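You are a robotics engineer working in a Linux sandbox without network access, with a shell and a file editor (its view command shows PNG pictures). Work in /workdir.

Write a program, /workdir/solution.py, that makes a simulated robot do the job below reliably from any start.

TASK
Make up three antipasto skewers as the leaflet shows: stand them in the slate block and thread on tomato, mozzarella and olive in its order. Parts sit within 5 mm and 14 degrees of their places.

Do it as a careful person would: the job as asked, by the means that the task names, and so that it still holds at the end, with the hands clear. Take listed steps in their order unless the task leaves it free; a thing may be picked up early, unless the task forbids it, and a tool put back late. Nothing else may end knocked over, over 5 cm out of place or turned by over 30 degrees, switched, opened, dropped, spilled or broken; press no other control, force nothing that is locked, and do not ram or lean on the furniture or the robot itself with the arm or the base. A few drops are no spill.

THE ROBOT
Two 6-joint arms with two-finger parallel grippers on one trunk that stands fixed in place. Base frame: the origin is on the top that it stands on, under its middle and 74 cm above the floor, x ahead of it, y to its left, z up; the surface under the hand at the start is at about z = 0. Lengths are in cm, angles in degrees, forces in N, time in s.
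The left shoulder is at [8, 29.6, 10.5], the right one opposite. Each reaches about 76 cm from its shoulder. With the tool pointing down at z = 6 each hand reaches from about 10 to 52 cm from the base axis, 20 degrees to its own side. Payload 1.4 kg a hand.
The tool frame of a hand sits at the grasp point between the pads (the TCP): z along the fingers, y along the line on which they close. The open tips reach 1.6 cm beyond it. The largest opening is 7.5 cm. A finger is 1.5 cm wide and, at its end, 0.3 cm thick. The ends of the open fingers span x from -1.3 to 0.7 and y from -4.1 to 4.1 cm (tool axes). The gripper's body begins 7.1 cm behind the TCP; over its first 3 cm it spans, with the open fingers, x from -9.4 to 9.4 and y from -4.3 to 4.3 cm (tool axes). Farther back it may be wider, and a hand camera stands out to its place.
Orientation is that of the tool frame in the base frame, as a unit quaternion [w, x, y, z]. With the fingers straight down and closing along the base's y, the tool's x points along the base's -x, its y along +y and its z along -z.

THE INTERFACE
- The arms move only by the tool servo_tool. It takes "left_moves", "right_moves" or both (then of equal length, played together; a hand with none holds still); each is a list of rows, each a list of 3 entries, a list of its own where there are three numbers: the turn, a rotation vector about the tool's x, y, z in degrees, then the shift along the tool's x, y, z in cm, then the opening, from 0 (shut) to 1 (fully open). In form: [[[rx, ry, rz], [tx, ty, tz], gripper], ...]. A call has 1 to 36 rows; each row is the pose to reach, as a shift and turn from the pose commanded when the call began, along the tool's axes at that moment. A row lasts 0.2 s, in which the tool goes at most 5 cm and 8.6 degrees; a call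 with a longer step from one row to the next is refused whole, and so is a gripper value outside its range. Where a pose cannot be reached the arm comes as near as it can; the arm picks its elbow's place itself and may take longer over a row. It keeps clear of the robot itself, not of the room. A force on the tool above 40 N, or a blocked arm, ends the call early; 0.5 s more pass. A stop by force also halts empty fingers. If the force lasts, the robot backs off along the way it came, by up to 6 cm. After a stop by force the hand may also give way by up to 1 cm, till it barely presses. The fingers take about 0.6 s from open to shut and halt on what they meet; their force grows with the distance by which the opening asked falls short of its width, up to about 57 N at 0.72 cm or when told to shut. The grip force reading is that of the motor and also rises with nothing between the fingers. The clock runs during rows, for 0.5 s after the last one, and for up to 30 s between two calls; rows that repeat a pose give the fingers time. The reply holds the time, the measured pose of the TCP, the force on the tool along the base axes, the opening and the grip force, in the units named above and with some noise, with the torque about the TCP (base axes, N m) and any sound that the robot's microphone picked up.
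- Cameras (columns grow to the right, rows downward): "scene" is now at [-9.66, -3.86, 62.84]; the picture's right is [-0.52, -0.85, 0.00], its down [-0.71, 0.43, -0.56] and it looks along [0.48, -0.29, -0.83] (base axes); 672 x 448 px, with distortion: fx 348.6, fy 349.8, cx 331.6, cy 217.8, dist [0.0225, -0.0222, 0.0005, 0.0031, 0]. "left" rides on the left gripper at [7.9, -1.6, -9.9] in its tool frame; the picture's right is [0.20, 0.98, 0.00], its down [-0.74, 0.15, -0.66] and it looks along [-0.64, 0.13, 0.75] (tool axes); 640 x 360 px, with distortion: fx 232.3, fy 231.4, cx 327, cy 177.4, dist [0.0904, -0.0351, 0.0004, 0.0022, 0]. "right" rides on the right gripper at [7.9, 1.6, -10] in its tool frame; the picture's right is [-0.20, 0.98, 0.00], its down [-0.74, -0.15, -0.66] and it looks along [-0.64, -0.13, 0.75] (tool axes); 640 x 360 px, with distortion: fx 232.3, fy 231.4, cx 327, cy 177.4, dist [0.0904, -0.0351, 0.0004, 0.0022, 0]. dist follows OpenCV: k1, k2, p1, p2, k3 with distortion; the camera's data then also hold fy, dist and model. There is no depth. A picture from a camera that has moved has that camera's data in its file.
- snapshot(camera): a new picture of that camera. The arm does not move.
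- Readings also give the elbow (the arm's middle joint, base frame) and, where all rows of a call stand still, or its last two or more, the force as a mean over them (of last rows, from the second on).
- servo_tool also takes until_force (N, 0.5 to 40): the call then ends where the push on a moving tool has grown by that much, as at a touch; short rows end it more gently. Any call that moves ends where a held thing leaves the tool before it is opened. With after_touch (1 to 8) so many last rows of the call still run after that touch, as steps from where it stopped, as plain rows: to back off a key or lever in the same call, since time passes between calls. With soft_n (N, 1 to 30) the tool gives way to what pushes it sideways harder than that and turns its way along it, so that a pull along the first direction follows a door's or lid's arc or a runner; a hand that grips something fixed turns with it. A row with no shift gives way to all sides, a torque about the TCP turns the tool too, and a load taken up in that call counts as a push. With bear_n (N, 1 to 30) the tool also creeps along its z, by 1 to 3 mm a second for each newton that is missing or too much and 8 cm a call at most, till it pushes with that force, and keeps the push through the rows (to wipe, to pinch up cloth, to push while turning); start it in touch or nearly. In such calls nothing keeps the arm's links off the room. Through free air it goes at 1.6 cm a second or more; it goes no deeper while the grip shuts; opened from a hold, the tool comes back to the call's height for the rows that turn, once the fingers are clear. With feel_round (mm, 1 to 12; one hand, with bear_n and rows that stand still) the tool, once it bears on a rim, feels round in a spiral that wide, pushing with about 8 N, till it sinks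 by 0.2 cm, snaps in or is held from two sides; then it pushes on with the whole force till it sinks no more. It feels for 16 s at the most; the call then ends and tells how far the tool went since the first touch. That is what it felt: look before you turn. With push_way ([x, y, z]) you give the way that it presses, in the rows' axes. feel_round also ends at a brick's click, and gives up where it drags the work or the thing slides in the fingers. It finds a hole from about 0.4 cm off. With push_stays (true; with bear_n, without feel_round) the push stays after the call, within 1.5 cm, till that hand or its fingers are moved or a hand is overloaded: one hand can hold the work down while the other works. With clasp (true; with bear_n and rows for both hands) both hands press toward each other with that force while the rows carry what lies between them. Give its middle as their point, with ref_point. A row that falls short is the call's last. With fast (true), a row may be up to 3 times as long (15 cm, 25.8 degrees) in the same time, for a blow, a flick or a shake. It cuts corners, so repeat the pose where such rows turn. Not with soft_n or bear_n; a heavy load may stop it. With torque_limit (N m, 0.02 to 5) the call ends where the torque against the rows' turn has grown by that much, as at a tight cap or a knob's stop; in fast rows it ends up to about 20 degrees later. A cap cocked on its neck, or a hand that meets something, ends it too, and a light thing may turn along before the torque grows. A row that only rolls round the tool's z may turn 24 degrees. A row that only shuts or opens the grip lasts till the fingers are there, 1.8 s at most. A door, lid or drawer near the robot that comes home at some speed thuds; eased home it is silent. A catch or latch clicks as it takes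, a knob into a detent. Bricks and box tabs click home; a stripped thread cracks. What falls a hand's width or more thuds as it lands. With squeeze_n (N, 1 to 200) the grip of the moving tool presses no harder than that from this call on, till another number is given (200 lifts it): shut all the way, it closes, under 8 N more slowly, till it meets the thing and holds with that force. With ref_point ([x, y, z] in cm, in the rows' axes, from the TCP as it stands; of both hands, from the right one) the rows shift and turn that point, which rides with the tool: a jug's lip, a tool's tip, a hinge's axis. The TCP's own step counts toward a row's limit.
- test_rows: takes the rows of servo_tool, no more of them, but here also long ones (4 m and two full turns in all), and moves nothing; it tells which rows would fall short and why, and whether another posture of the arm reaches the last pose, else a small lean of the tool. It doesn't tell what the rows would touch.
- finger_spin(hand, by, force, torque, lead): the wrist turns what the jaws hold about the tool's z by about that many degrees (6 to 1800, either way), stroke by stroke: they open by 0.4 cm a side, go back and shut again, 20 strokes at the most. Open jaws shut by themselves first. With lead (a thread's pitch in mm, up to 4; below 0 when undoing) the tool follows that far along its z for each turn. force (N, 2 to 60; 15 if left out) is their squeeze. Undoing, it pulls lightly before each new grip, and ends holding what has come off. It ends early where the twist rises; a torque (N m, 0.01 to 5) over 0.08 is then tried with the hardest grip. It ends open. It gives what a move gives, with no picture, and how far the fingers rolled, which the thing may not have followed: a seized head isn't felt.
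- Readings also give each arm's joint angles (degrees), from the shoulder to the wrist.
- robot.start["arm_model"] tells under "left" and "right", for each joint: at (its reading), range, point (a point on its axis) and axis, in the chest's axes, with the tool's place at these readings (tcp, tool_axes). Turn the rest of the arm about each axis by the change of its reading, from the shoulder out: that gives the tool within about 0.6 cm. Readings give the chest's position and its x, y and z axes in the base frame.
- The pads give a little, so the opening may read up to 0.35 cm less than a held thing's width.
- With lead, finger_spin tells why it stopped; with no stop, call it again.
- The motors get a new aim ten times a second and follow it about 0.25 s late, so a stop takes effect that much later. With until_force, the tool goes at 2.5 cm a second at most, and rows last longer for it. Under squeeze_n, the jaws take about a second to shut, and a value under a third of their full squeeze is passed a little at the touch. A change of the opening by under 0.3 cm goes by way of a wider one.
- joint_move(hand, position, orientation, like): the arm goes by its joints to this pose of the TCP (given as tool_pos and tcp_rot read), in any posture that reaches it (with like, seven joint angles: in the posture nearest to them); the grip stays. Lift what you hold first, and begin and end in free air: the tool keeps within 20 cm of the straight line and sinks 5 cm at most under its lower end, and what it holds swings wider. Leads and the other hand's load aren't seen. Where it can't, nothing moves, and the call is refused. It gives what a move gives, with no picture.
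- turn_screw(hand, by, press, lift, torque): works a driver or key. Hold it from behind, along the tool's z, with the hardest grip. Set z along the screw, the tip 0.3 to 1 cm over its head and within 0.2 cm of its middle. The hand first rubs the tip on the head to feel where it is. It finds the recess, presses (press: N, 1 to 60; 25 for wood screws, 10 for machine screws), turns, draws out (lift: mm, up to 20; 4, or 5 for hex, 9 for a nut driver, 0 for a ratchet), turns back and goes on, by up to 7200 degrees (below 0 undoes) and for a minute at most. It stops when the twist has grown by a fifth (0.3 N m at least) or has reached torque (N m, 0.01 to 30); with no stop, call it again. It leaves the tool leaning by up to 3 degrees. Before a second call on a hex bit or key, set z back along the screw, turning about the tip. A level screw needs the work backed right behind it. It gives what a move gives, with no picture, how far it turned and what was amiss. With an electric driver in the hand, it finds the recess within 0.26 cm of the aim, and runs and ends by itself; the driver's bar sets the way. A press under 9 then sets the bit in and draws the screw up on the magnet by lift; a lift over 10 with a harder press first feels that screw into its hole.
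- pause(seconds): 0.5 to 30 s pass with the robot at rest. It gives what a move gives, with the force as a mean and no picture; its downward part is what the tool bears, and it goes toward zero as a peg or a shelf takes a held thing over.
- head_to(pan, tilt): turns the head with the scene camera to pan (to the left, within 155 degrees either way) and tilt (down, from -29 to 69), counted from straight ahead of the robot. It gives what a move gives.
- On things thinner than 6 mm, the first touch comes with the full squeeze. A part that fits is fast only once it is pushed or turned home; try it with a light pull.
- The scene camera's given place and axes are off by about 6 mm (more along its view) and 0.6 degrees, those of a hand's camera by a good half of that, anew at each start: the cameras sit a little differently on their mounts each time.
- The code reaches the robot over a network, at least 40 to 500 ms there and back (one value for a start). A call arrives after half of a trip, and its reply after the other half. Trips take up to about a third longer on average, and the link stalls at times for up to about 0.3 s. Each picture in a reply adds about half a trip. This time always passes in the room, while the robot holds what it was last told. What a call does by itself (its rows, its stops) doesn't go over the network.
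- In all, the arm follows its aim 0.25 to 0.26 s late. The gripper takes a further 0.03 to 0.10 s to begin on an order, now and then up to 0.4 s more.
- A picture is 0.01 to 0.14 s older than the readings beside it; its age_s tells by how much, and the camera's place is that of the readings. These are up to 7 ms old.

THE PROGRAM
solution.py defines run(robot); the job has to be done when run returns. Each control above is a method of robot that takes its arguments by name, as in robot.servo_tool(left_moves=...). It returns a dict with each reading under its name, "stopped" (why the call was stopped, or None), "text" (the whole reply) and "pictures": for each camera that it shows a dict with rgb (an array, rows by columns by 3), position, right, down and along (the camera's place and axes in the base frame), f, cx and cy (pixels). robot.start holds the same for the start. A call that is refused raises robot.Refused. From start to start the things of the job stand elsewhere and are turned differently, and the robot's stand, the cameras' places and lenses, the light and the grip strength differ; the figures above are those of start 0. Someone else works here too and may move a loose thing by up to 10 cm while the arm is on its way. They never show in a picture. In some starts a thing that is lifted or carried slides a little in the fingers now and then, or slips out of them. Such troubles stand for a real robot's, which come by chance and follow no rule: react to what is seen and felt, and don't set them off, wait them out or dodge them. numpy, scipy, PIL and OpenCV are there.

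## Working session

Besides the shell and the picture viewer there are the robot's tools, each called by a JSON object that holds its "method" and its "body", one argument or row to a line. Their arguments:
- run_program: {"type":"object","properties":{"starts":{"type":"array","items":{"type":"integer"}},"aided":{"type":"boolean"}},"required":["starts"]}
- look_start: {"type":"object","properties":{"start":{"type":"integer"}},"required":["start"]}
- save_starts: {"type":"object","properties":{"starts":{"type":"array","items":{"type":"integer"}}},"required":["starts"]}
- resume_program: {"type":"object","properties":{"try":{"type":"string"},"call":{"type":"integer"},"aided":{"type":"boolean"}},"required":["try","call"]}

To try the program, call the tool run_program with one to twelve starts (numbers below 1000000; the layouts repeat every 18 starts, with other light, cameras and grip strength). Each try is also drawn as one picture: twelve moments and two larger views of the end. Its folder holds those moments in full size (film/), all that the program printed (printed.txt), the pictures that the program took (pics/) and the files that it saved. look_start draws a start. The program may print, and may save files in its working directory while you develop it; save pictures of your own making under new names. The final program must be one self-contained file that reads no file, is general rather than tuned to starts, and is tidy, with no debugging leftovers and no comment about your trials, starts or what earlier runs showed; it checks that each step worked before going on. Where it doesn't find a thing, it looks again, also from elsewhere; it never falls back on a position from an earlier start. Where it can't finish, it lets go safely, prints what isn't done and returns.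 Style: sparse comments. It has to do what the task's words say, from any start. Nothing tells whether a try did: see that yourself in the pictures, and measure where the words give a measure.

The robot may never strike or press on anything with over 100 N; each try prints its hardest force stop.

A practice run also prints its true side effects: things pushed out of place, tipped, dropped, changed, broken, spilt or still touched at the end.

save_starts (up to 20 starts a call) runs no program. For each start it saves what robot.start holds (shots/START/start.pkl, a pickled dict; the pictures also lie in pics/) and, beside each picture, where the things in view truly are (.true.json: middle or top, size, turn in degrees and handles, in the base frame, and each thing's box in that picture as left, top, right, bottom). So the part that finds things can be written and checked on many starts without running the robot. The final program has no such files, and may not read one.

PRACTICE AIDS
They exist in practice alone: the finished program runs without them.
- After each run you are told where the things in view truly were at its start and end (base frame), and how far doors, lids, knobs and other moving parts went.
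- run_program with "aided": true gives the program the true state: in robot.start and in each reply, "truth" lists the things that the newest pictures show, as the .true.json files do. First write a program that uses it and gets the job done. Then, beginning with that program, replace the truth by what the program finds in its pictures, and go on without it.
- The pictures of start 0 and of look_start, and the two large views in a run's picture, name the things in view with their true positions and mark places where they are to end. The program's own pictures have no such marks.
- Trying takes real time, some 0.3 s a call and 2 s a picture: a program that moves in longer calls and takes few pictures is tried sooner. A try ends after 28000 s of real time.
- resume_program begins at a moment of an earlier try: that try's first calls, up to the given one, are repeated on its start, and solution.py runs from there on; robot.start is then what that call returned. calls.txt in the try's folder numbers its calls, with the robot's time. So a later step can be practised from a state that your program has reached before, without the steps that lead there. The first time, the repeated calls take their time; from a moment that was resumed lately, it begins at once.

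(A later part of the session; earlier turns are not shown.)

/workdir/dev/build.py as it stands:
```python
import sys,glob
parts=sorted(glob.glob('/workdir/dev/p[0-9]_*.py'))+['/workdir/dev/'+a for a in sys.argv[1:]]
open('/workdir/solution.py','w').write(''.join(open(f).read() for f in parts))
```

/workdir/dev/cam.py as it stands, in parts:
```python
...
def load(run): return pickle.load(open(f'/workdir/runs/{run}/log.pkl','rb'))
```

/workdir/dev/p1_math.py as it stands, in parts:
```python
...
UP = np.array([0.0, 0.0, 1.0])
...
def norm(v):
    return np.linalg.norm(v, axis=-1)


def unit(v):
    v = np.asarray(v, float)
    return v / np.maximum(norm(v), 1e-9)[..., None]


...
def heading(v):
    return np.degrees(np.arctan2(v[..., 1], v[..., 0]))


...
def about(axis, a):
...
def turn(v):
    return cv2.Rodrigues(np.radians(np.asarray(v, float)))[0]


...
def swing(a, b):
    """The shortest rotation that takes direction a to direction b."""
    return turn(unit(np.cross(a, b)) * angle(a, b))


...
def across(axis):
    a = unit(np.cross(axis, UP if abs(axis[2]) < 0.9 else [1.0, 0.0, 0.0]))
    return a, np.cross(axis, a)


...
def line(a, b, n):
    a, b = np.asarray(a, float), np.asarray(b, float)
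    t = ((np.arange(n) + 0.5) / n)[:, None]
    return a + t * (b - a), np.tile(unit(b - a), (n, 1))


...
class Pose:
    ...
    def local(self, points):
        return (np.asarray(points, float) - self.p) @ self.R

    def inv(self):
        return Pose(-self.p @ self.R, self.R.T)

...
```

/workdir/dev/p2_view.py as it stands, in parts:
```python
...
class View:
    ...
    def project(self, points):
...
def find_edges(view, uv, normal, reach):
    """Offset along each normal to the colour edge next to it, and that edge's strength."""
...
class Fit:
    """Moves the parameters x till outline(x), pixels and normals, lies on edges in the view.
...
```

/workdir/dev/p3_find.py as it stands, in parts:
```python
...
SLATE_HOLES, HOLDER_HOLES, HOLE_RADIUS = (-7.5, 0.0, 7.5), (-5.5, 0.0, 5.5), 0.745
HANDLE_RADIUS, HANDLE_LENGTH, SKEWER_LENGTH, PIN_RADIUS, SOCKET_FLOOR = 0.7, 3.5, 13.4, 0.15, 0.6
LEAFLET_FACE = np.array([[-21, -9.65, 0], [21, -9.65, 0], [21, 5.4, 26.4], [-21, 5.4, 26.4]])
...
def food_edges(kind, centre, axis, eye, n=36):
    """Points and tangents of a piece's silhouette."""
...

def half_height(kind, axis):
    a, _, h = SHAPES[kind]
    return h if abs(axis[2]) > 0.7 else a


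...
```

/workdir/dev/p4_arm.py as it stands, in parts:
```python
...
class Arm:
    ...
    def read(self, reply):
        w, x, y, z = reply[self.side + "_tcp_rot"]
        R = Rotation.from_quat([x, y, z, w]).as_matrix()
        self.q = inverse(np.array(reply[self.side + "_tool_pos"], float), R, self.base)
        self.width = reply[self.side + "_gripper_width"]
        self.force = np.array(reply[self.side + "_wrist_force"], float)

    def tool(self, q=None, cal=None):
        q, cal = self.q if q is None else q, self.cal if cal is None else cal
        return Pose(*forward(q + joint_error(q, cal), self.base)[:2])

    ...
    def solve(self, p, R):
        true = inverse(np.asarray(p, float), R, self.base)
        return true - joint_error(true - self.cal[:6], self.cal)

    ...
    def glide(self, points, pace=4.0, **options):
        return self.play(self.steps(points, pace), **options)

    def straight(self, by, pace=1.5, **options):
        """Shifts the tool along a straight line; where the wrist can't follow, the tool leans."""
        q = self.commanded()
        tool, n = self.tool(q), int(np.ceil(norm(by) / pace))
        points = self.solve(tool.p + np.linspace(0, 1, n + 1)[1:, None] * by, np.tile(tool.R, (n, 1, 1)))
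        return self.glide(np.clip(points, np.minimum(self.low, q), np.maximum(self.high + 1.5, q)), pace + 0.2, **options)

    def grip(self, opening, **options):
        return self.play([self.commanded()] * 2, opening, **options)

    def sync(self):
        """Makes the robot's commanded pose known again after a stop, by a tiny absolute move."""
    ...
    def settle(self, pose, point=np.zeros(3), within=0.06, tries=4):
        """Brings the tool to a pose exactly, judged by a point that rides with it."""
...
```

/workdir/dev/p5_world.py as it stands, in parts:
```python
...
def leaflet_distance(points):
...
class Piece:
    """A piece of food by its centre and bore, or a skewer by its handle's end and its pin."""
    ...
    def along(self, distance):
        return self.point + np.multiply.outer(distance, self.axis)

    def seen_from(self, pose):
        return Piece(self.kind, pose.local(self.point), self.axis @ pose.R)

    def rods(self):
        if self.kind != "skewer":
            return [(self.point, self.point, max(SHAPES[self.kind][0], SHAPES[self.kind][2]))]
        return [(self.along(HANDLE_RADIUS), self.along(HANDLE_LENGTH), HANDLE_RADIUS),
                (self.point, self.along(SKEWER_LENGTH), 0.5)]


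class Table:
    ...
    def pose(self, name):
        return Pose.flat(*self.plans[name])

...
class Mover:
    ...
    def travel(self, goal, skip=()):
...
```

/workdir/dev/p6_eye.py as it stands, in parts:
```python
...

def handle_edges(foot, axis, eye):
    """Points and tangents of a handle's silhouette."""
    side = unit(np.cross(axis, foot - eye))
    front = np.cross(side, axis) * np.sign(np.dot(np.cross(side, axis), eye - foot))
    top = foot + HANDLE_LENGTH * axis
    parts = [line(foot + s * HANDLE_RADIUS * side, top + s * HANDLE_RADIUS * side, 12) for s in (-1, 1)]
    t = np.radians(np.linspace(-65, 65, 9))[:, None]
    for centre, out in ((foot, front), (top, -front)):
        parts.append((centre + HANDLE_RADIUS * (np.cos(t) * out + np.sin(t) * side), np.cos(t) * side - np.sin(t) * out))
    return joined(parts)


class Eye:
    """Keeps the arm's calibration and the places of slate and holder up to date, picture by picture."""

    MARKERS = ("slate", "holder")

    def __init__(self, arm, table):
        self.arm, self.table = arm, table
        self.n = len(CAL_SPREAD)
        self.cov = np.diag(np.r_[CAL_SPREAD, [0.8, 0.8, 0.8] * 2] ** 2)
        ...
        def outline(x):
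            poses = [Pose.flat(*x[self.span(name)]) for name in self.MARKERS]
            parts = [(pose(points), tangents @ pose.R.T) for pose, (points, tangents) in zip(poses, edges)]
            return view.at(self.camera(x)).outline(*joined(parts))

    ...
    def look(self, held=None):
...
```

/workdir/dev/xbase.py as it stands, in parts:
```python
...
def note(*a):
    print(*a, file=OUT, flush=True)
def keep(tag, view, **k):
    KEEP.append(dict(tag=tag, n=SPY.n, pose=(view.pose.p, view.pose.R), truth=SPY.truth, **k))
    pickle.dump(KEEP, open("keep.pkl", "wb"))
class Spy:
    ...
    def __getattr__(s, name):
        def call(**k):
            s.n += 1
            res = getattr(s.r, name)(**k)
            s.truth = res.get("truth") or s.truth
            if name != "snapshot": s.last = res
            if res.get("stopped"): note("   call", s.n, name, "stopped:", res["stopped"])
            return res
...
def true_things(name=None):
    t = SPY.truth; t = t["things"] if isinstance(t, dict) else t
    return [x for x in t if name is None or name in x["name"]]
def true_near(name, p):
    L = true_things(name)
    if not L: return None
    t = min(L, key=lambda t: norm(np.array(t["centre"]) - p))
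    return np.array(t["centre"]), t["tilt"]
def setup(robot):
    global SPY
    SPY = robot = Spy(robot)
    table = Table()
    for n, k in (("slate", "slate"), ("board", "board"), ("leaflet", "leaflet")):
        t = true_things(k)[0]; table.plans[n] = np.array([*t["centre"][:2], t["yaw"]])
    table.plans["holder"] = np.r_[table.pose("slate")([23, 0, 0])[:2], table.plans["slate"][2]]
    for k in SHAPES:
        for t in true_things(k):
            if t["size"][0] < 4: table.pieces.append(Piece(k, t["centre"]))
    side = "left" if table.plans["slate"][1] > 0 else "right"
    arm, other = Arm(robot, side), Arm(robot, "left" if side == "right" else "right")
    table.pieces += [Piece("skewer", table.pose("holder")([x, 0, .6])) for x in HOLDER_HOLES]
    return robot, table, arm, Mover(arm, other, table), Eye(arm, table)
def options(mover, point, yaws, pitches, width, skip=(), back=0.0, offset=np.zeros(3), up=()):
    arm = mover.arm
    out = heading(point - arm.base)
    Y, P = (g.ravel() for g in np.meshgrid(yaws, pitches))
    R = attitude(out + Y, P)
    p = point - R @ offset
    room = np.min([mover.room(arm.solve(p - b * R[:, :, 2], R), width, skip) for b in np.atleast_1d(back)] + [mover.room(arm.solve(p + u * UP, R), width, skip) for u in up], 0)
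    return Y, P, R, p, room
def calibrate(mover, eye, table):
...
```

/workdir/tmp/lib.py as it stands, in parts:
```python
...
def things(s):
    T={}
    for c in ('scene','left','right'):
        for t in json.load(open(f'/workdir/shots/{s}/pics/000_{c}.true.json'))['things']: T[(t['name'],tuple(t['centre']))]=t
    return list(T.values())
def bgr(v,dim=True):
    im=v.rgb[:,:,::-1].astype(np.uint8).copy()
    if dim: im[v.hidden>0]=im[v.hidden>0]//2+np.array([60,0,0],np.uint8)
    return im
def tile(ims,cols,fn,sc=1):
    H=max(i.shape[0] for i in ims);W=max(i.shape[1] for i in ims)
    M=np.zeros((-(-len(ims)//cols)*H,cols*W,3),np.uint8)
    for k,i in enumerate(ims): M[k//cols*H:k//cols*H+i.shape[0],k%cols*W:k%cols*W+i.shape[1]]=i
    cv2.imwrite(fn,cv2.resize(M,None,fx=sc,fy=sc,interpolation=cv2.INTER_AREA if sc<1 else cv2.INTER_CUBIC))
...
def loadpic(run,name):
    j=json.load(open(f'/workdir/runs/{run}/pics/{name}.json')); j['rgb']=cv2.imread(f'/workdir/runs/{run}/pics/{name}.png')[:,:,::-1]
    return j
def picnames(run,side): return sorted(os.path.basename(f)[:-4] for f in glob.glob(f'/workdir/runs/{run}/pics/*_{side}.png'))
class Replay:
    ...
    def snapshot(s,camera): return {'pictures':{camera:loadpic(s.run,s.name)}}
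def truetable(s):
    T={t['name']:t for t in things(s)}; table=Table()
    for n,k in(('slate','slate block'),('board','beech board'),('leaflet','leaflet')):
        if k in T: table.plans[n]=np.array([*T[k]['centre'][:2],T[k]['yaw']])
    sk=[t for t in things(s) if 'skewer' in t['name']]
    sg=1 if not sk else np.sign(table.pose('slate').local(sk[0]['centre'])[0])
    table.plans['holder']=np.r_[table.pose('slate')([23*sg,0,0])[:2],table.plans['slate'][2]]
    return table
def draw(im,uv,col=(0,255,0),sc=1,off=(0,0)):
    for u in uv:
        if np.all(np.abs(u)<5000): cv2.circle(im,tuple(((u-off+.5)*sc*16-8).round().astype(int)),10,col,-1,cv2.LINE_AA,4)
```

View /workdir/tmp/a.png

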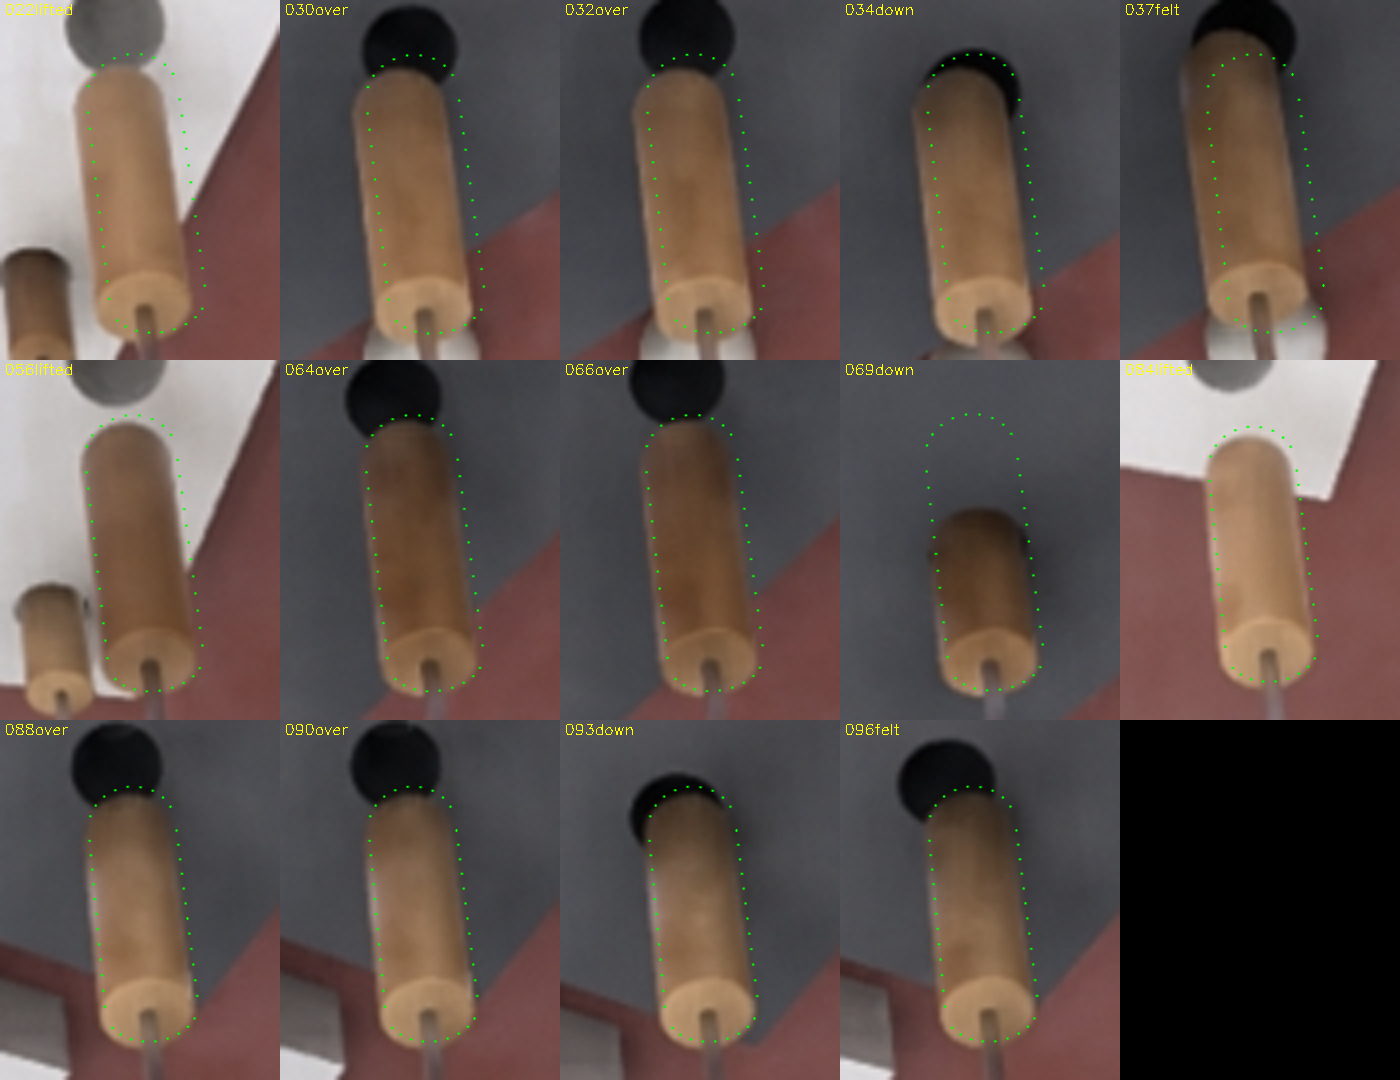

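```bash
cd /workdir; python3 - <<'E'
s=open('/workdir/dev/p6_eye.py').read()
old=s[s.index('def handle_edges'):s.index('class Eye')]
s=s.replace(old,'')
s+='''
    def refit(self, view, piece, pivot, shift, slide, swivel):
        """Fits a piece to the view. It may have shifted and swivelled about the pivot by so much
        along and about the tool's axes, and slid along its own."""
        R = self.arm.tool().R

        def moved(x):
            M = turn(R @ x[3:6])
            return Piece(piece.kind, pivot + M @ (piece.along(x[6]) - pivot) + R @ x[:3], M @ piece.axis)

        spread = np.r_[np.broadcast_to(shift, 3), np.broadcast_to(swivel, 3), slide]
        fit = Fit(view, lambda x: view.outline(*moved(x).edges(view.pose.p)), np.zeros(7), spread, (7, 5, 3, 2, 2))
        return moved(fit.x), fit
'''
open('/workdir/dev/p6_eye.py','w').write(s)
t=open('/workdir/dev/p3_find.py').read()
t=t.replace('def half_height',old+'def half_height').replace("0.7, 3.5, 13.4, 0.15, 0.6","0.7, 3.5, 13.4, 0.15, 1.0")
open('/workdir/dev/p3_find.py','w').write(t)
t=open('/workdir/dev/p5_world.py').read()
t=t.replace('''    def rods(self):''','''    def edges(self, eye):
        return handle_edges(self.point, self.axis, eye) if self.kind == "skewer" else food_edges(self.kind, self.point, self.axis, eye)

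    def rods(self):''')
open('/workdir/dev/p5_world.py','w').write(t)
E
cat > tmp/t3.py <<'E'
from lib import *
run=sys.argv[1]; tags=sys.argv[2].split(','); K=pickle.load(open(f'runs/{run}/keep.pkl','rb'))
names=[n for n in picnames(run,'right')+picnames(run,'left') if n[:3]!='000']
ims=[]
for k,name in zip(K,names):
    if k['tag'] not in tags: continue
    v=View(loadpic(run,name)); v.pose=Pose(*k['pose'])
    p=Piece('skewer',k['foot'],k['axis']); a,b=across(UP)
    def mv(x): return Piece('skewer',p.point+x[:3],p.axis+x[3]*a+x[4]*b)
    f=Fit(v,lambda x:v.outline(*mv(x).edges(v.pose.p)),np.zeros(5),[1,1,1,.05,.05],(7,5,3,2,2)); q=mv(f.x)
    uv,nn=v.outline(*q.edges(v.pose.p)); off,_=find_edges(v,uv,nn,2)
    print(name,k['tag'],f.x[:3],q.point[2].round(2),np.degrees(f.x[3:]),round(f.share,2),np.sqrt(np.diag(f.cov))[:3],[off[s].mean().round(2) for s in(slice(12),slice(12,24),slice(24,26),slice(27,30),slice(31,33),slice(33,42))])
    c=v.project(k['foot']+1.5*k['axis']).round().astype(int); o=np.clip(c-[35,45],0,[640-70,360-90]); sc=4
    im=cv2.resize(bgr(v)[o[1]:o[1]+90,o[0]:o[0]+70],None,fx=sc,fy=sc,interpolation=cv2.INTER_CUBIC)
    draw(im,uv,sc=sc,off=o)
    cv2.putText(im,name[:3]+k['tag'],(4,14),0,.5,(0,255,255),1); ims.append(im)
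tile(ims,5,'tmp/a.png')
E
python3 tmp/t3.py 010_start0 lifted,over,down,felt
```

```text
022_right lifted [ 0.12 -0.28 -0.06] 3.77 [-0.21 -0.39] 1.0 [0.06 0.02 0.08] [np.float64(0.12), np.float64(0.07), np.float64(-0.03), np.float64(0.52), np.float64(-0.24), np.float64(-0.0)]
030_right over [ 0.15 -0.2   0.14] 3.8 [-0.1   0.98] 0.95 [0.06 0.01 0.07] [np.float64(-0.03), np.float64(0.06), np.float64(-0.03), np.float64(0.02), np.float64(-0.11), np.float64(-0.19)]
032_right over [ 0.14 -0.2   0.16] 3.85 [-0.11  1.37] 1.0 [0.06 0.01 0.07] [np.float64(-0.03), np.float64(0.07), np.float64(-0.02), np.float64(-0.01), np.float64(-0.1), np.float64(0.04)]
034_right down [-0.06 -0.24  0.17] 2.78 [ 0.69 -2.68] 0.81 [0.06 0.01 0.07] [np.float64(0.04), np.float64(-0.04), np.float64(-0.81), np.float64(-1.1), np.float64(-1.78), np.float64(-0.1)]
037_right felt [-0.91 -0.46  0.55] 3.17 [ 1.79 -7.43] 0.76 [0.06 0.01 0.06] [np.float64(0.23), np.float64(-0.26), np.float64(0.14), np.float64(1.05), np.float64(-0.05), np.float64(-0.99)]
056_right lifted [ 0.14 -0.15 -0.09] 4.05 [-0.51 -0.57] 0.88 [0.06 0.03 0.08] [np.float64(0.12), np.float64(-0.23), np.float64(-0.13), np.float64(0.17), np.float64(-0.28), np.float64(-0.26)]
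064_right over [ 0.02 -0.1   0.13] 3.79 [-0.18  2.05] 0.98 [0.06 0.01 0.07] [np.float64(-0.06), np.float64(-0.04), np.float64(-0.5), np.float64(0.08), np.float64(-0.28), np.float64(-0.13)]
066_right over [ 0.04 -0.1   0.1 ] 4.09 [-0.16  1.79] 0.98 [0.06 0.01 0.07] [np.float64(-0.05), np.float64(-0.05), np.float64(-0.28), np.float64(0.24), np.float64(-0.19), np.float64(0.16)]
069_right down [ 0.61 -0.04 -0.15] 0.86 [-1.74  5.44] 0.64 [0.09 0.03 0.1 ] [np.float64(-0.03), np.float64(0.26), np.float64(-0.1), np.float64(-0.48), np.float64(-0.45), np.float64(0.01)]
084_right lifted [-0.09 -0.05  0.28] 4.97 [1.55 2.98] 1.0 [0.06 0.03 0.08] [np.float64(-0.04), np.float64(0.03), np.float64(-0.11), np.float64(0.01), np.float64(-0.11), np.float64(0.03)]
088_right over [ 0.06 -0.1   0.13] 3.81 [0.69 2.28] 1.0 [0.06 0.02 0.08] [np.float64(-0.01), np.float64(0.03), np.float64(-0.47), np.float64(0.08), np.float64(-0.33), np.float64(0.09)]
090_right over [ 0.05 -0.1   0.14] 3.91 [0.57 2.22] 0.98 [0.06 0.02 0.08] [np.float64(-0.02), np.float64(0.03), np.float64(-0.38), np.float64(0.05), np.float64(-1.17), np.float64(0.05)]
093_right down [-0.6  -0.05  0.38] 3.07 [ 0.96 -5.17] 0.83 [0.07 0.02 0.1 ] [np.float64(0.45), np.float64(-0.31), np.float64(0.94), np.float64(0.14), np.float64(-0.64), np.float64(0.03)]
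096_right felt [ 0.04 -0.09  0.1 ] 2.79 [0.28 1.68] 0.93 [0.07 0.02 0.08] [np.float64(0.01), np.float64(-0.15), np.float64(0.06), np.float64(-0.08), np.float64(0.58), np.float64(0.1)]
```

```bash
cd /workdir; cat > dev/x2.py <<'E'
def regard(eye, arm, held, first=False):
    v = eye.look(held); tool = arm.tool(); h = held.seen_from(tool.inv())
    new, fit = eye.refit(v, h, tool.p, 0.15 if first else 0.1, 0.15 if first else 0.05, 1.5 if first else .5)
    ray = unit(h.point - v.pose.p); d = (new.point - h.point) @ ray
    looks = getattr(held, "looks", 0)
    new.point = new.point - ray * d * looks / (looks + 1)
    out = new.seen_from(tool); out.looks = looks + 1
    return v, out, new, fit, d
def run(robot):
    robot, table, arm, mover, eye = setup(robot)
    calibrate(mover, eye, table)
    sk = [p for p in table.pieces if p.kind == "skewer"]
    rng = np.random.default_rng(int(robot.start["head pan, tilt"][1] * 100))
    for i in range(3):
        s = sk[i]; hole_x = SLATE_HOLES[i]
        s.point = table.pose("holder")([HOLDER_HOLES[i], 0, .6])
        arm.opening = 3.0
        Y, P, R, p, room = options(mover, s.along(8.8), np.arange(-70, 71, 10.), np.arange(15, 41, 5.), 3.0, [s], back=(0, 3, 7), up=(5.5,))
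        k = np.argmax(np.minimum(room, 1.3) - np.abs(Y) / 150 - P / 50)
        note("pick", i, Y[k], P[k], room[k]); R = R[k]; pitch = P[k]
        mover.travel(arm.solve(s.along(8.8) - 7 * R[:, 2], R), [s])
        v = eye.look()
        s.point = table.pose("holder")([HOLDER_HOLES[i], 0, .6])
        arm.straight(5.5 * R[:, 2])
        arm.settle(Pose(s.along(8.8), R))
        arm.grip(0)
        v = eye.look()
        s.point = table.pose("holder")([HOLDER_HOLES[i], 0, .6])
        held = s.seen_from(arm.tool()); table.pieces.remove(s)
        arm.load = np.array([[*held.along(d), r] for d, r in ((.7, .7), (2, .7), (3.2, .7), (6, .3), (12, .3), (13.2, .3))])
        arm.straight(5.5 * UP, 0.8)
        v, held, h, fit, d = regard(eye, arm, held, True)
        note("lifted", round(d, 2), round(fit.share, 2), held.point, held.axis)
        hole = table.pose("slate")([hole_x, 0, 2.7])
        Y, P, R, p, room = options(mover, hole + UP, np.arange(-70, 71, 10.), [pitch], 0.3, offset=held.point, up=(-2.7, 3))
        k = np.argmax(np.minimum(room, 2) - np.abs(Y) / 100)
        R = R[k]; R = swing(R @ held.axis, UP) @ R
        mover.travel(arm.solve(hole + 2 * UP - R @ held.point, R))
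        F = about(2, heading(R[:, 2]))
        for n in range(7):
            off = np.r_[rng.normal(0, .05, 2), 0] * (n > 1)
            for j in range(2):
                hole = table.pose("slate")([hole_x, 0, 2.7])
                arm.settle(Pose(hole + off + .55 * UP - R @ held.point, R), held.point, 0.04)
                v, held, h, fit, d = regard(eye, arm, held); keep("over", v, foot=h.point, axis=h.axis)
                hole = table.pose("slate")([hole_x, 0, 2.7]); miss = h.point - hole
                if norm((miss - off)[:2]) < .06: break
            r = arm.straight(-2.6 * UP, 0.3, until_force=7)
            kin = arm.tool()(held.point) - hole
            v = eye.look(held); h = held.seen_from(arm.tool().inv()); keep("down", v, foot=h.point, axis=h.axis)
            hole = table.pose("slate")([hole_x, 0, 2.7]); ray = unit(h.point - v.pose.p)
            inside = h.point[2] < 2.2
            fix = 0
            if not inside:
                fix = (2.7 - h.point[2]) / ray[2]; looks = held.looks
                h.point = h.point + ray * fix; held = h.seen_from(arm.tool()); held.looks = looks + 20
            note("TRY", i, n, j, "IN  " if inside else "rim ", "over", miss @ F, "kin", kin @ F, "then", (h.point - hole) @ F, "fix", round(fix, 2), "d", round(d, 2), round(fit.share, 2), bool(r), arm.force)
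            if inside and n >= 4: break
            if n < 6:
                arm.sync(); arm.straight((4 if inside else 1.5) * UP, .8)
        arm.grip(3.0); arm.load = np.zeros((0, 4))
        s.point = table.pose("slate")([hole_x, 0, 1.0]); table.pieces.append(s)
        arm.straight(-8 * arm.tool().R[:, 2])
        v = eye.look(); keep("left", v)
        note("left", true_near("skewer", h.along(6.7)), s.along(6.7))
E
python3 - <<'E'
s=open('/workdir/dev/xbase.py').read()
s=s.replace('''    table.plans["holder"] = np.r_[table.pose("slate")([23, 0, 0])[:2]''','''    sg = np.sign(table.pose("slate").local(true_things("skewer")[0]["centre"])[0]) if true_things("skewer") else 1
    table.plans["holder"] = np.r_[table.pose("slate")([23 * sg, 0, 0])[:2]''')
s=s.replace('''            if res.get("stopped"): note("   call", s.n, name, "stopped:", res["stopped"])''','''            if res.get("stopped") and "as was asked" not in res["stopped"]: note("   call", s.n, name, "stopped:", res["stopped"])''')
open('/workdir/dev/xbase.py','w').write(s)
E
python3 dev/build.py xbase.py x2.py
```

```text
(no output)
```

{"method": "run_program", "body": {
  "starts": [0,6],
  "aided": true
}}

```text
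start 0: the program ran to its end; ended at 299 s after 203 calls; force stops 0; side effects: none; picture: runs/011_start0/film.png
truly, at the start (base frame, cm): cherry tomato middle [10.0, -1.1, 1.3], turned -43.0 degrees; mozzarella ball middle [40.8, -20.7, 1.3], turned 137.0 degrees; pitted olive middle [32.0, -12.2, 1.4], turned 120.0 degrees; buffet skewer middle [52.7, -43.5, 7.3], turned -45.0 degrees; pitted olive middle [19.8, -23.2, 1.4], turned 9.0 degrees; mozzarella ball middle [4.8, -14.0, 1.3], turned -89.0 degrees; cherry tomato middle [25.7, -35.1, 1.3], turned 53.0 degrees; buffet skewer middle [56.6, -47.4, 7.3], turned -45.0 degrees; cherry tomato middle [25.4, 5.4, 1.3], turned 105.0 degrees; mozzarella ball middle [33.2, -2.8, 1.3], turned -59.0 degrees; pitted olive middle [9.6, -16.0, 1.4], turned -54.0 degrees; slate block middle [36.4, -27.2, 1.4], turned -45.0 degrees; mozzarella tub middle [38.0, 30.9, 3.8], turned -54.0 degrees; green olives jar middle [27.9, 42.1, 8.0], turned -38.0 degrees; leaflet middle [59.9, -15.3, 13.3], turned -49.0 degrees; beech board middle [21.2, -8.5, 0.6], turned -45.0 degrees
truly, at the end (base frame, cm): buffet skewer middle [31.1, -21.9, 7.7], turned 14.0 degrees; cherry tomato middle [10.0, -1.1, 1.3], turned -43.0 degrees; mozzarella ball middle [40.8, -20.7, 1.3], turned 137.0 degrees; pitted olive middle [32.0, -12.2, 1.4], turned 120.0 degrees; buffet skewer middle [36.4, -27.2, 7.7], turned -17.0 degrees; pitted olive middle [19.8, -23.2, 1.4], turned 9.0 degrees; mozzarella ball middle [4.8, -14.0, 1.3], turned -89.0 degrees; cherry tomato middle [25.7, -35.1, 1.3], turned 53.0 degrees; buffet skewer middle [41.7, -32.5, 7.7], turned -31.0 degrees; cherry tomato middle [25.4, 5.4,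 1.3], turned 105.0 degrees; mozzarella ball middle [33.2, -2.8, 1.3], turned -59.0 degrees; pitted olive middle [9.6, -16.0, 1.4], turned -54.0 degrees; mozzarella tub middle [38.0, 30.9, 3.8], turned -54.0 degrees; slate block middle [36.4, -27.2, 1.4], turned -45.0 degrees; green olives jar middle [27.9, 42.1, 8.0], turned -38.0 degrees; leaflet middle [59.9, -15.3, 13.3], turned -49.0 degrees

start 6: the program ran to its end; ended at 255 s after 177 calls; force stops 0; side effects: none; picture: runs/011_start6/film.png
truly, at the start (base frame, cm): buffet skewer middle [24.0, 14.8, 7.3], turned -135.0 degrees; cherry tomato middle [52.1, 41.6, 2.5], turned -104.0 degrees; mozzarella ball middle [65.7, 38.3, 1.3], turned -56.0 degrees; pitted olive middle [45.6, 18.7, 1.4], turned -101.0 degrees; buffet skewer middle [20.2, 11.0, 7.3], turned -135.0 degrees; pitted olive middle [33.3, 9.1, 1.4], turned -138.0 degrees; mozzarella ball middle [40.3, 15.6, 1.3], turned 73.0 degrees; cherry tomato middle [52.2, 29.4, 1.3], turned 115.0 degrees; buffet skewer middle [16.3, 7.1, 7.3], turned -135.0 degrees; cherry tomato middle [36.2, 46.1, 1.3], turned 53.0 degrees; mozzarella ball middle [41.6, 21.7, 1.3], turned 60.0 degrees; pitted olive middle [40.1, 42.9, 1.4], turned 82.0 degrees; balsamic bottle middle [25.4, -42.4, 11.8], turned -132.0 degrees; leaflet middle [60.6, 5.9, 13.3], turned -130.0 degrees; beech board middle [54.4, 47.2, 0.6], turned -126.0 degrees; slate block middle [36.4, 27.2, 1.4], turned -135.0 degrees
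truly, at the end (base frame, cm): buffet skewer middle [41.7, 32.6, 7.7], turned -90.0 degrees; cherry tomato middle [52.1, 41.6, 2.5], turned -104.0 degrees; mozzarella ball middle [65.7, 38.3, 1.3], turned -56.0 degrees; pitted olive middle [45.6, 18.7, 1.4], turned -101.0 degrees; buffet skewer middle [36.4, 27.2, 7.7], turned -86.0 degrees; pitted olive middle [33.3, 9.1, 1.4], turned -138.0 degrees; mozzarella ball middle [40.3, 15.6, 1.3], turned 73.0 degrees; cherry tomato middle [52.2, 29.4, 1.3], turned 115.0 degrees; buffet skewer middle [31.1, 22.0, 7.7], turned -85.0 degrees; cherry tomato middle [36.2, 46.1, 1.3], turned 53.0 degrees; mozzarella ball middle [41.6, 21.7, 1.3], turned 60.0 degrees; pitted olive middle [40.1, 42.9, 1.4], turned 82.0 degrees; slate block middle [36.4, 27.2, 1.4], turned -135.0 degrees; balsamic bottle middle [25.4, -42.4, 11.8], turned -132.0 degrees; leaflet middle [60.6, 5.9, 13.3], turned -130.0 degrees; beech board middle [54.4, 47.2, 0.6], turned -126.0 degrees
```

```bash
cd /workdir; for d in $(ls -d runs/011*); do grep -v "^look" $d/out.txt | cut -c1-220; done
```

```text
cal 0.0 15.0 6.3 [-0.04 -0.05 -0.12 -0.82  2.48 -3.13  0.   -0.   -0.02  0.   -0.06  0.04 -0.05 -0.03 -0.  ] [ 36.34 -26.91 -45.14] [ 52.55 -43.23 -45.14]
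cal -60.0 15.0 6.4 [-0.23 -0.4   0.3  -0.48  2.61 -3.39  0.02 -0.09 -0.14 -0.34 -0.05  0.14  0.02 -0.27 -0.03] [ 36.45 -26.91 -45.04] [ 52.68 -43.21 -45.03]
cal 50.0 15.0 6.4 [-0.18 -0.42  0.36 -0.59  2.71 -3.36  0.01 -0.07 -0.06 -0.38 -0.04  0.15  0.1  -0.3  -0.03] [ 36.51 -26.89 -45.09] [ 52.74 -43.18 -45.07]
cal 0.0 30.0 6.3 [-0.24 -0.33  0.38 -0.73  2.74 -3.55  0.01  0.    0.11 -0.42 -0.06  0.1   0.06 -0.28 -0.02] [ 36.59 -26.93 -45.03] [ 52.84 -43.21 -45.02]
pick 0 -30.0 15.0 1.345061461216962
lifted 0.14 0.98 [2.24 0.01 8.62] [-0.24 -0.   -0.97]
TRY 0 0 1 IN   over [0.1  0.02 0.61] kin [ 0.07  0.03 -1.76] then [ 0.16  0.03 -1.74] fix 0 d 0.03 1.0 False [-0.3 -0.7  5.1]
TRY 0 1 1 IN   over [0.07 0.02 0.64] kin [ 0.06  0.08 -1.77] then [ 0.14  0.01 -1.76] fix 0 d 0.03 1.0 False [2.1 0.4 6.1]
TRY 0 2 1 IN   over [ 0.06 -0.03  0.51] kin [ 0.05  0.02 -1.79] then [ 0.12  0.   -1.77] fix 0 d 0.03 1.0 False [ 0.2 -0.1  4.2]
TRY 0 3 1 IN   over [0.02 0.06 0.51] kin [ 0.04  0.05 -1.81] then [ 0.11  0.02 -1.78] fix 0 d 0.02 1.0 False [ 0.8 -1.7  5.1]
TRY 0 4 1 IN   over [-0.03  0.02  0.5 ] kin [ 0.02 -0.01 -1.76] then [ 0.12  0.01 -1.78] fix 0 d 0.01 1.0 False [0.2 0.6 5.3]
left (array([ 31.1, -21.9,   7.7]), 0) [ 31.27 -21.71   7.7 ]
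pick 1 -10.0 25.0 1.5658216588852278
lifted 0.07 0.88 [ 3.59 -0.01  7.83] [-0.42  0.01 -0.91]
TRY 1 0 1 IN   over [0.03 0.01 0.66] kin [ 0.02  0.06 -1.72] then [ 0.09  0.03 -1.71] fix 0 d -0.0 0.98 False [-0.5 -0.9  3.5]
TRY 1 1 1 IN   over [ 0.06 -0.04  0.72] kin [ 0.06  0.02 -1.71] then [ 0.11  0.03 -1.69] fix 0 d -0.01 0.95 False [ 0.8 -1.1  5.2]
TRY 1 2 1 rim  over [0.14 0.16 0.5 ] kin [0.03 0.14 0.01] then [0.1  0.16 0.  ] fix 0.04 d -0.0 0.98 True [ 0.2 -0.2  0.1]
TRY 1 3 1 IN   over [0.2  0.02 0.58] kin [ 0.1  -0.   -1.73] then [ 0.17  0.02 -1.71] fix 0 d -0.03 0.95 False [0.2 0.  5.5]
TRY 1 4 0 IN   over [ 0.   -0.02  0.68] kin [ 0.02 -0.01 -1.77] then [ 0.1  -0.01 -1.72] fix 0 d -0.03 0.95 False [0.2 0.3 3.6]
left (array([ 36.4, -27.2,   7.7]), 0) [ 36.66 -26.99   7.7 ]
pick 2 0.0 30.0 5.18373125924745
lifted 0.01 0.95 [ 4.15 -0.01  7.39] [-0.48 -0.   -0.88]
TRY 2 0 1 IN   over [0.08 0.05 0.58] kin [ 0.04  0.04 -1.69] then [ 0.09  0.03 -1.63] fix 0 d 0.04 1.0 False [ 0.5 -1.4  6.2]
TRY 2 1 1 IN   over [ 0.08 -0.03  0.68] kin [ 0.01 -0.03 -1.63] then [ 0.06 -0.01 -1.61] fix 0 d 0.01 1.0 False [ 0.1 -0.9  4.8]
TRY 2 2 1 IN   over [-0.   -0.14  0.51] kin [ 0.07 -0.05 -1.68] then [ 0.14 -0.04 -1.62] fix 0 d -0.0 1.0 False [ 2.1 -1.4  5.5]
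TRY 2 3 1 IN   over [ 0.06 -0.15  0.69] kin [ 0.08 -0.03 -1.63] then [ 0.13 -0.02 -1.62] fix 0 d 0.0 1.0 False [ 0.6 -0.5  4.7]
TRY 2 4 1 IN   over [0.09 0.02 0.53] kin [ 0.03  0.04 -1.65] then [ 0.08  0.02 -1.61] fix 0 d 0.01 1.0 False [1.3 0.3 5.5]
left (array([ 41.7, -32.5,   7.7]), 0) [ 41.97 -32.28   7.7 ]
cal 0.0 15.0 6.4 [-0.04 -0.04  0.14  0.61  0.4  -0.94  0.    0.    0.02  0.01 -0.02 -0.03 -0.01  0.02  0.  ] [  36.62   27.42 -135.08] [  20.14   10.94 -135.  ]
cal -60.0 15.0 6.4 [-0.23  0.05 -0.05  0.8   0.73 -1.17 -0.01  0.04  0.    0.2  -0.07 -0.09  0.24  0.07  0.01] [  36.37   27.37 -134.92] [  20.15   11.08 -134.91]
cal 50.0 15.0 6.4 [-0.13 -0.01 -0.16  0.96  0.67 -1.12  0.07  0.04  0.07  0.18 -0.14 -0.04  0.2   0.12  0.04] [  36.29   27.33 -134.95] [  20.05   11.06 -134.95]
cal 0.0 25.0 3.0 [-0.11 -0.15 -0.03  1.07  0.74 -1.09  0.38  0.23  0.28  0.26 -0.2  -0.04  0.06  0.02  0.06] [  36.13   27.36 -134.95] [  19.89   11.08 -134.95]
pick 0 0.0 15.0 1.1652746148501005
lifted 0.08 0.95 [2.31 0.12 8.67] [-0.25 -0.01 -0.97]
TRY 0 0 1 IN   over [0.05 0.01 0.68] kin [ 0.1   0.04 -1.73] then [ 0.12  0.07 -1.7 ] fix 0 d 0.04 0.95 False [-0.7  0.5  3.5]
TRY 0 1 0 IN   over [-0.01  0.03  0.5 ] kin [ 0.08  0.04 -1.73] then [ 0.1   0.07 -1.71] fix 0 d 0.03 0.9 False [ 1.7 -0.5  4.7]
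TRY 0 2 0 IN   over [0.01 0.02 0.64] kin [ 0.07  0.   -1.71] then [ 0.1   0.04 -1.72] fix 0 d 0.03 0.93 False [ 2.  -0.3  5.1]
TRY 0 3 0 IN   over [0.08 0.04 0.56] kin [ 0.08  0.09 -1.74] then [ 0.13  0.07 -1.72] fix 0 d 0.01 0.93 False [ 1.3 -0.1  4.4]
TRY 0 4 0 rim  over [-0.02  0.01  0.36] kin [-0.32  0.01  0.03] then [-0.31  0.01  0.  ] fix 0.02 d 0.02 0.9 True [-1.7 -0.2 -0.9]
TRY 0 5 0 IN   over [0.1  0.04 0.7 ] kin [ 0.09  0.06 -1.74] then [ 0.12  0.07 -1.73] fix 0 d 0.0 0.93 False [0.  0.  2.7]
left (array([41.7, 32.6,  7.7]), 0) [41.27 32.68  7.7 ]
pick 1 0.0 15.0 1.0874955048750503
lifted 0.12 0.9 [2.09 0.09 8.52] [-0.23 -0.01 -0.97]
TRY 1 0 1 IN   over [0.03 0.   0.46] kin [ 0.12  0.03 -1.81] then [ 0.1   0.03 -1.76] fix 0 d 0.0 0.88 False [ 1.7 -0.1  5.1]
TRY 1 1 0 rim  over [ 0.04 -0.01  0.59] kin [-0.03 -0.02 -0.01] then [-0.03 -0.01  0.  ] fix -0.01 d -0.02 0.95 True [-1.6  0.2 -0.9]
TRY 1 2 0 IN   over [0.13 0.01 0.47] kin [ 0.16  0.05 -1.78] then [ 0.11  0.04 -1.75] fix 0 d -0.0 0.95 False [0.1 0.2 4.6]
TRY 1 3 0 rim  over [0.1  0.08 0.54] kin [ 0.07  0.17 -0.09] then [0.05 0.17 0.  ] fix -0.09 d -0.0 0.95 True [-1.8  0.   0. ]
TRY 1 4 1 IN   over [-0.15 -0.04  0.42] kin [-0.08 -0.07 -1.78] then [-0.09 -0.04 -1.76] fix 0 d -0.18 0.67 False [-0.4 -0.8  4. ]
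left (array([36.4, 27.2,  7.7]), 0) [36.03 27.35  7.7 ]
pick 2 0.0 15.0 6.372257125874032
lifted 0.11 0.95 [2.15 0.09 8.55] [-0.25 -0.   -0.97]
TRY 2 0 1 IN   over [ 0.07 -0.04  0.64] kin [ 0.13  0.02 -1.81] then [ 0.11  0.03 -1.8 ] fix 0 d -0.02 1.0 False [-0.7  0.   3.1]
TRY 2 1 0 IN   over [ 0.01 -0.06  0.54] kin [ 0.13 -0.01 -1.81] then [ 0.14  0.   -1.81] fix 0 d -0.02 1.0 False [ 0.3 -0.7  4.6]
TRY 2 2 0 rim  over [ 0.   -0.02  0.6 ] kin [-0.08 -0.   -0.09] then [-0.16 -0.    0.  ] fix -0.12 d -0.01 1.0 True [-0.2 -1.3 -0.1]
TRY 2 3 1 IN   over [ 0.   -0.04  0.56] kin [ 0.06 -0.02 -1.71] then [ 0.07  0.02 -1.7 ] fix 0 d 0.05 1.0 False [ 0.1 -0.8  5. ]
TRY 2 4 0 IN   over [0.04 0.07 0.63] kin [ 0.09  0.07 -1.7 ] then [ 0.11  0.07 -1.69] fix 0 d 0.03 1.0 False [ 0.  -0.7  3.5]
left (array([31.1, 22. ,  7.7]), 0) [30.73 22.05  7.7 ]
```

```bash
cd /workdir; cat > tmp/t4.py <<'E'
from lib import *
for s in range(18):
    T=things(s); tab=truetable(s); side=1 if tab.plans['slate'][1]>0 else -1; base=np.array([6,30*side,0])
    work=[t for t in T if any(k in t['name'] for k in('tomato','ball','pitted','skewer'))]
    o=[]
    for t in T:
        if t in work or t['name'] in('slate block','beech board','leaflet'): continue
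        o.append((t['name'][-6:],t['centre'][:2],round(min(norm(np.array(t['centre'][:2])-w['centre'][:2]) for w in work)-t['size'][0]/2)))
    lf=min(leaflet_distance(tab.pose('leaflet').local(np.array(w['centre']))) for w in work) if 'leaflet' in tab.plans else -1
    print(s,side,len(work),round(lf,1),o)
E
python3 tmp/t4.py
```

```text
0 -1 11 6.4 [('la tub', [38.0, 30.9], 22), ('es jar', [27.9, 42.1], 32)]
1 -1 11 4.2 [('es jar', [69.5, 30.0], 29), ('la tub', [68.7, 15.0], 20)]
2 -1 11 11.5 [('la tub', [38.0, 30.9], 23), ('es jar', [27.9, 42.1], 34)]
3 -1 11 6.8 [('la tub', [38.0, 30.9], 29), ('es jar', [27.9, 42.1], 40)]
4 -1 10 7.5 [('es jar', [69.5, 30.0], 28), ('la tub', [68.7, 15.0], 20)]
5 1 12 9.7 [('bottle', [25.4, -42.4], 47)]
6 1 12 9.1 [('bottle', [25.4, -42.4], 47)]
7 -1 12 6.4 [('la tub', [25.7, -87.5], 24)]
8 -1 11 5.0 [('la tub', [38.0, 30.9], 22), ('es jar', [27.9, 42.1], 32)]
9 -1 10 4.4 [('la tub', [38.0, 30.9], 25), ('es jar', [27.9, 42.1], 36)]
10 -1 11 6.5 [('la tub', [38.0, 30.9], 26), ('es jar', [27.9, 42.1], 38)]
11 -1 11 3.5 [('la tub', [34.4, 34.4], 22), ('es jar', [24.4, 45.6], 33)]
12 -1 12 -1 [('la tub', [38.0, 30.9], 24), ('es jar', [27.9, 42.1], 36)]
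13 -1 11 10.8 [('la tub', [38.0, 30.9], 25), ('es jar', [27.9, 42.1], 36)]
14 -1 11 5.9 [('la tub', [38.0, 30.9], 31), ('es jar', [27.9, 42.1], 42)]
15 -1 12 -1 [('la tub', [38.0, 30.9], 24), ('es jar', [27.9, 42.1], 33)]
16 -1 10 8.2 [('es jar', [69.5, 30.0], 29), ('la tub', [68.7, 15.0], 21)]
17 1 12 9.0 [('bottle', [25.4, -42.4], 47)]
```

```bash
cd /workdir; python3 - <<'E'
t=open('/workdir/dev/p3_find.py').read()
t=t.replace('''    for centre, out in ((foot, front), (top, -front)):
        parts.append((centre + HANDLE_RADIUS * (np.cos(t) * out + np.sin(t) * side), np.cos(t) * side - np.sin(t) * out))''','''    for centre, out, r in ((foot, front, FOOT_RADIUS), (top, -front, HANDLE_RADIUS)):
        parts.append((centre + r * (np.cos(t) * out + np.sin(t) * side), np.cos(t) * side - np.sin(t) * out))''')
t=t.replace('''HANDLE_RADIUS, HANDLE_LENGTH, SKEWER_LENGTH, PIN_RADIUS, SOCKET_FLOOR = 0.7, 3.5, 13.4, 0.15, 1.0''','''SLATE_FLOOR, HOLDER_FLOOR = 1.0, 0.6
HANDLE_RADIUS, FOOT_RADIUS, HANDLE_LENGTH, SKEWER_LENGTH = 0.7, 0.62, 3.5, 13.4''')
t=t.replace("line(foot + s * HANDLE_RADIUS * side, top","line(foot + 0.15 * axis + s * HANDLE_RADIUS * side, top")
open('/workdir/dev/p3_find.py','w').write(t)
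E
cat > dev/x3.py <<'E'
def run(robot):
    global SPY
    SPY = robot = Spy(robot)
    arms = [Arm(robot, s) for s in ("left", "right")]
    for arm in arms:
        arm.straight((30 - arm.aim.p[2]) * UP, 3)
        s = np.sign(arm.base[1])
        note(arm.glide([np.array([55 * s, -12, 72, 84, 0, 0])]), arm.q, arm.tool().p)
    L = []
    def look(pan):
        r = robot.head_to(pan=pan, tilt=54)
        pic = robot.snapshot(camera="scene")["pictures"]["scene"]
        L.append(dict(pic=pic, q=[a.q for a in arms], truth=robot.truth))
    for pan in (-50, 0, 50): look(pan)
    k = 0 if true_things("slate")[0]["centre"][1] > 0 and any(t["name"] == "slate block" for t in true_things()) else 1
E
cat >> dev/x3.py <<'E'
    pickle.dump(L, open("survey.pkl", "wb"))
E
sed -i 's/^    k = 0 if true_things.*$//' dev/x3.py
python3 dev/build.py xbase.py x3.py
```

```text
(no output)
```

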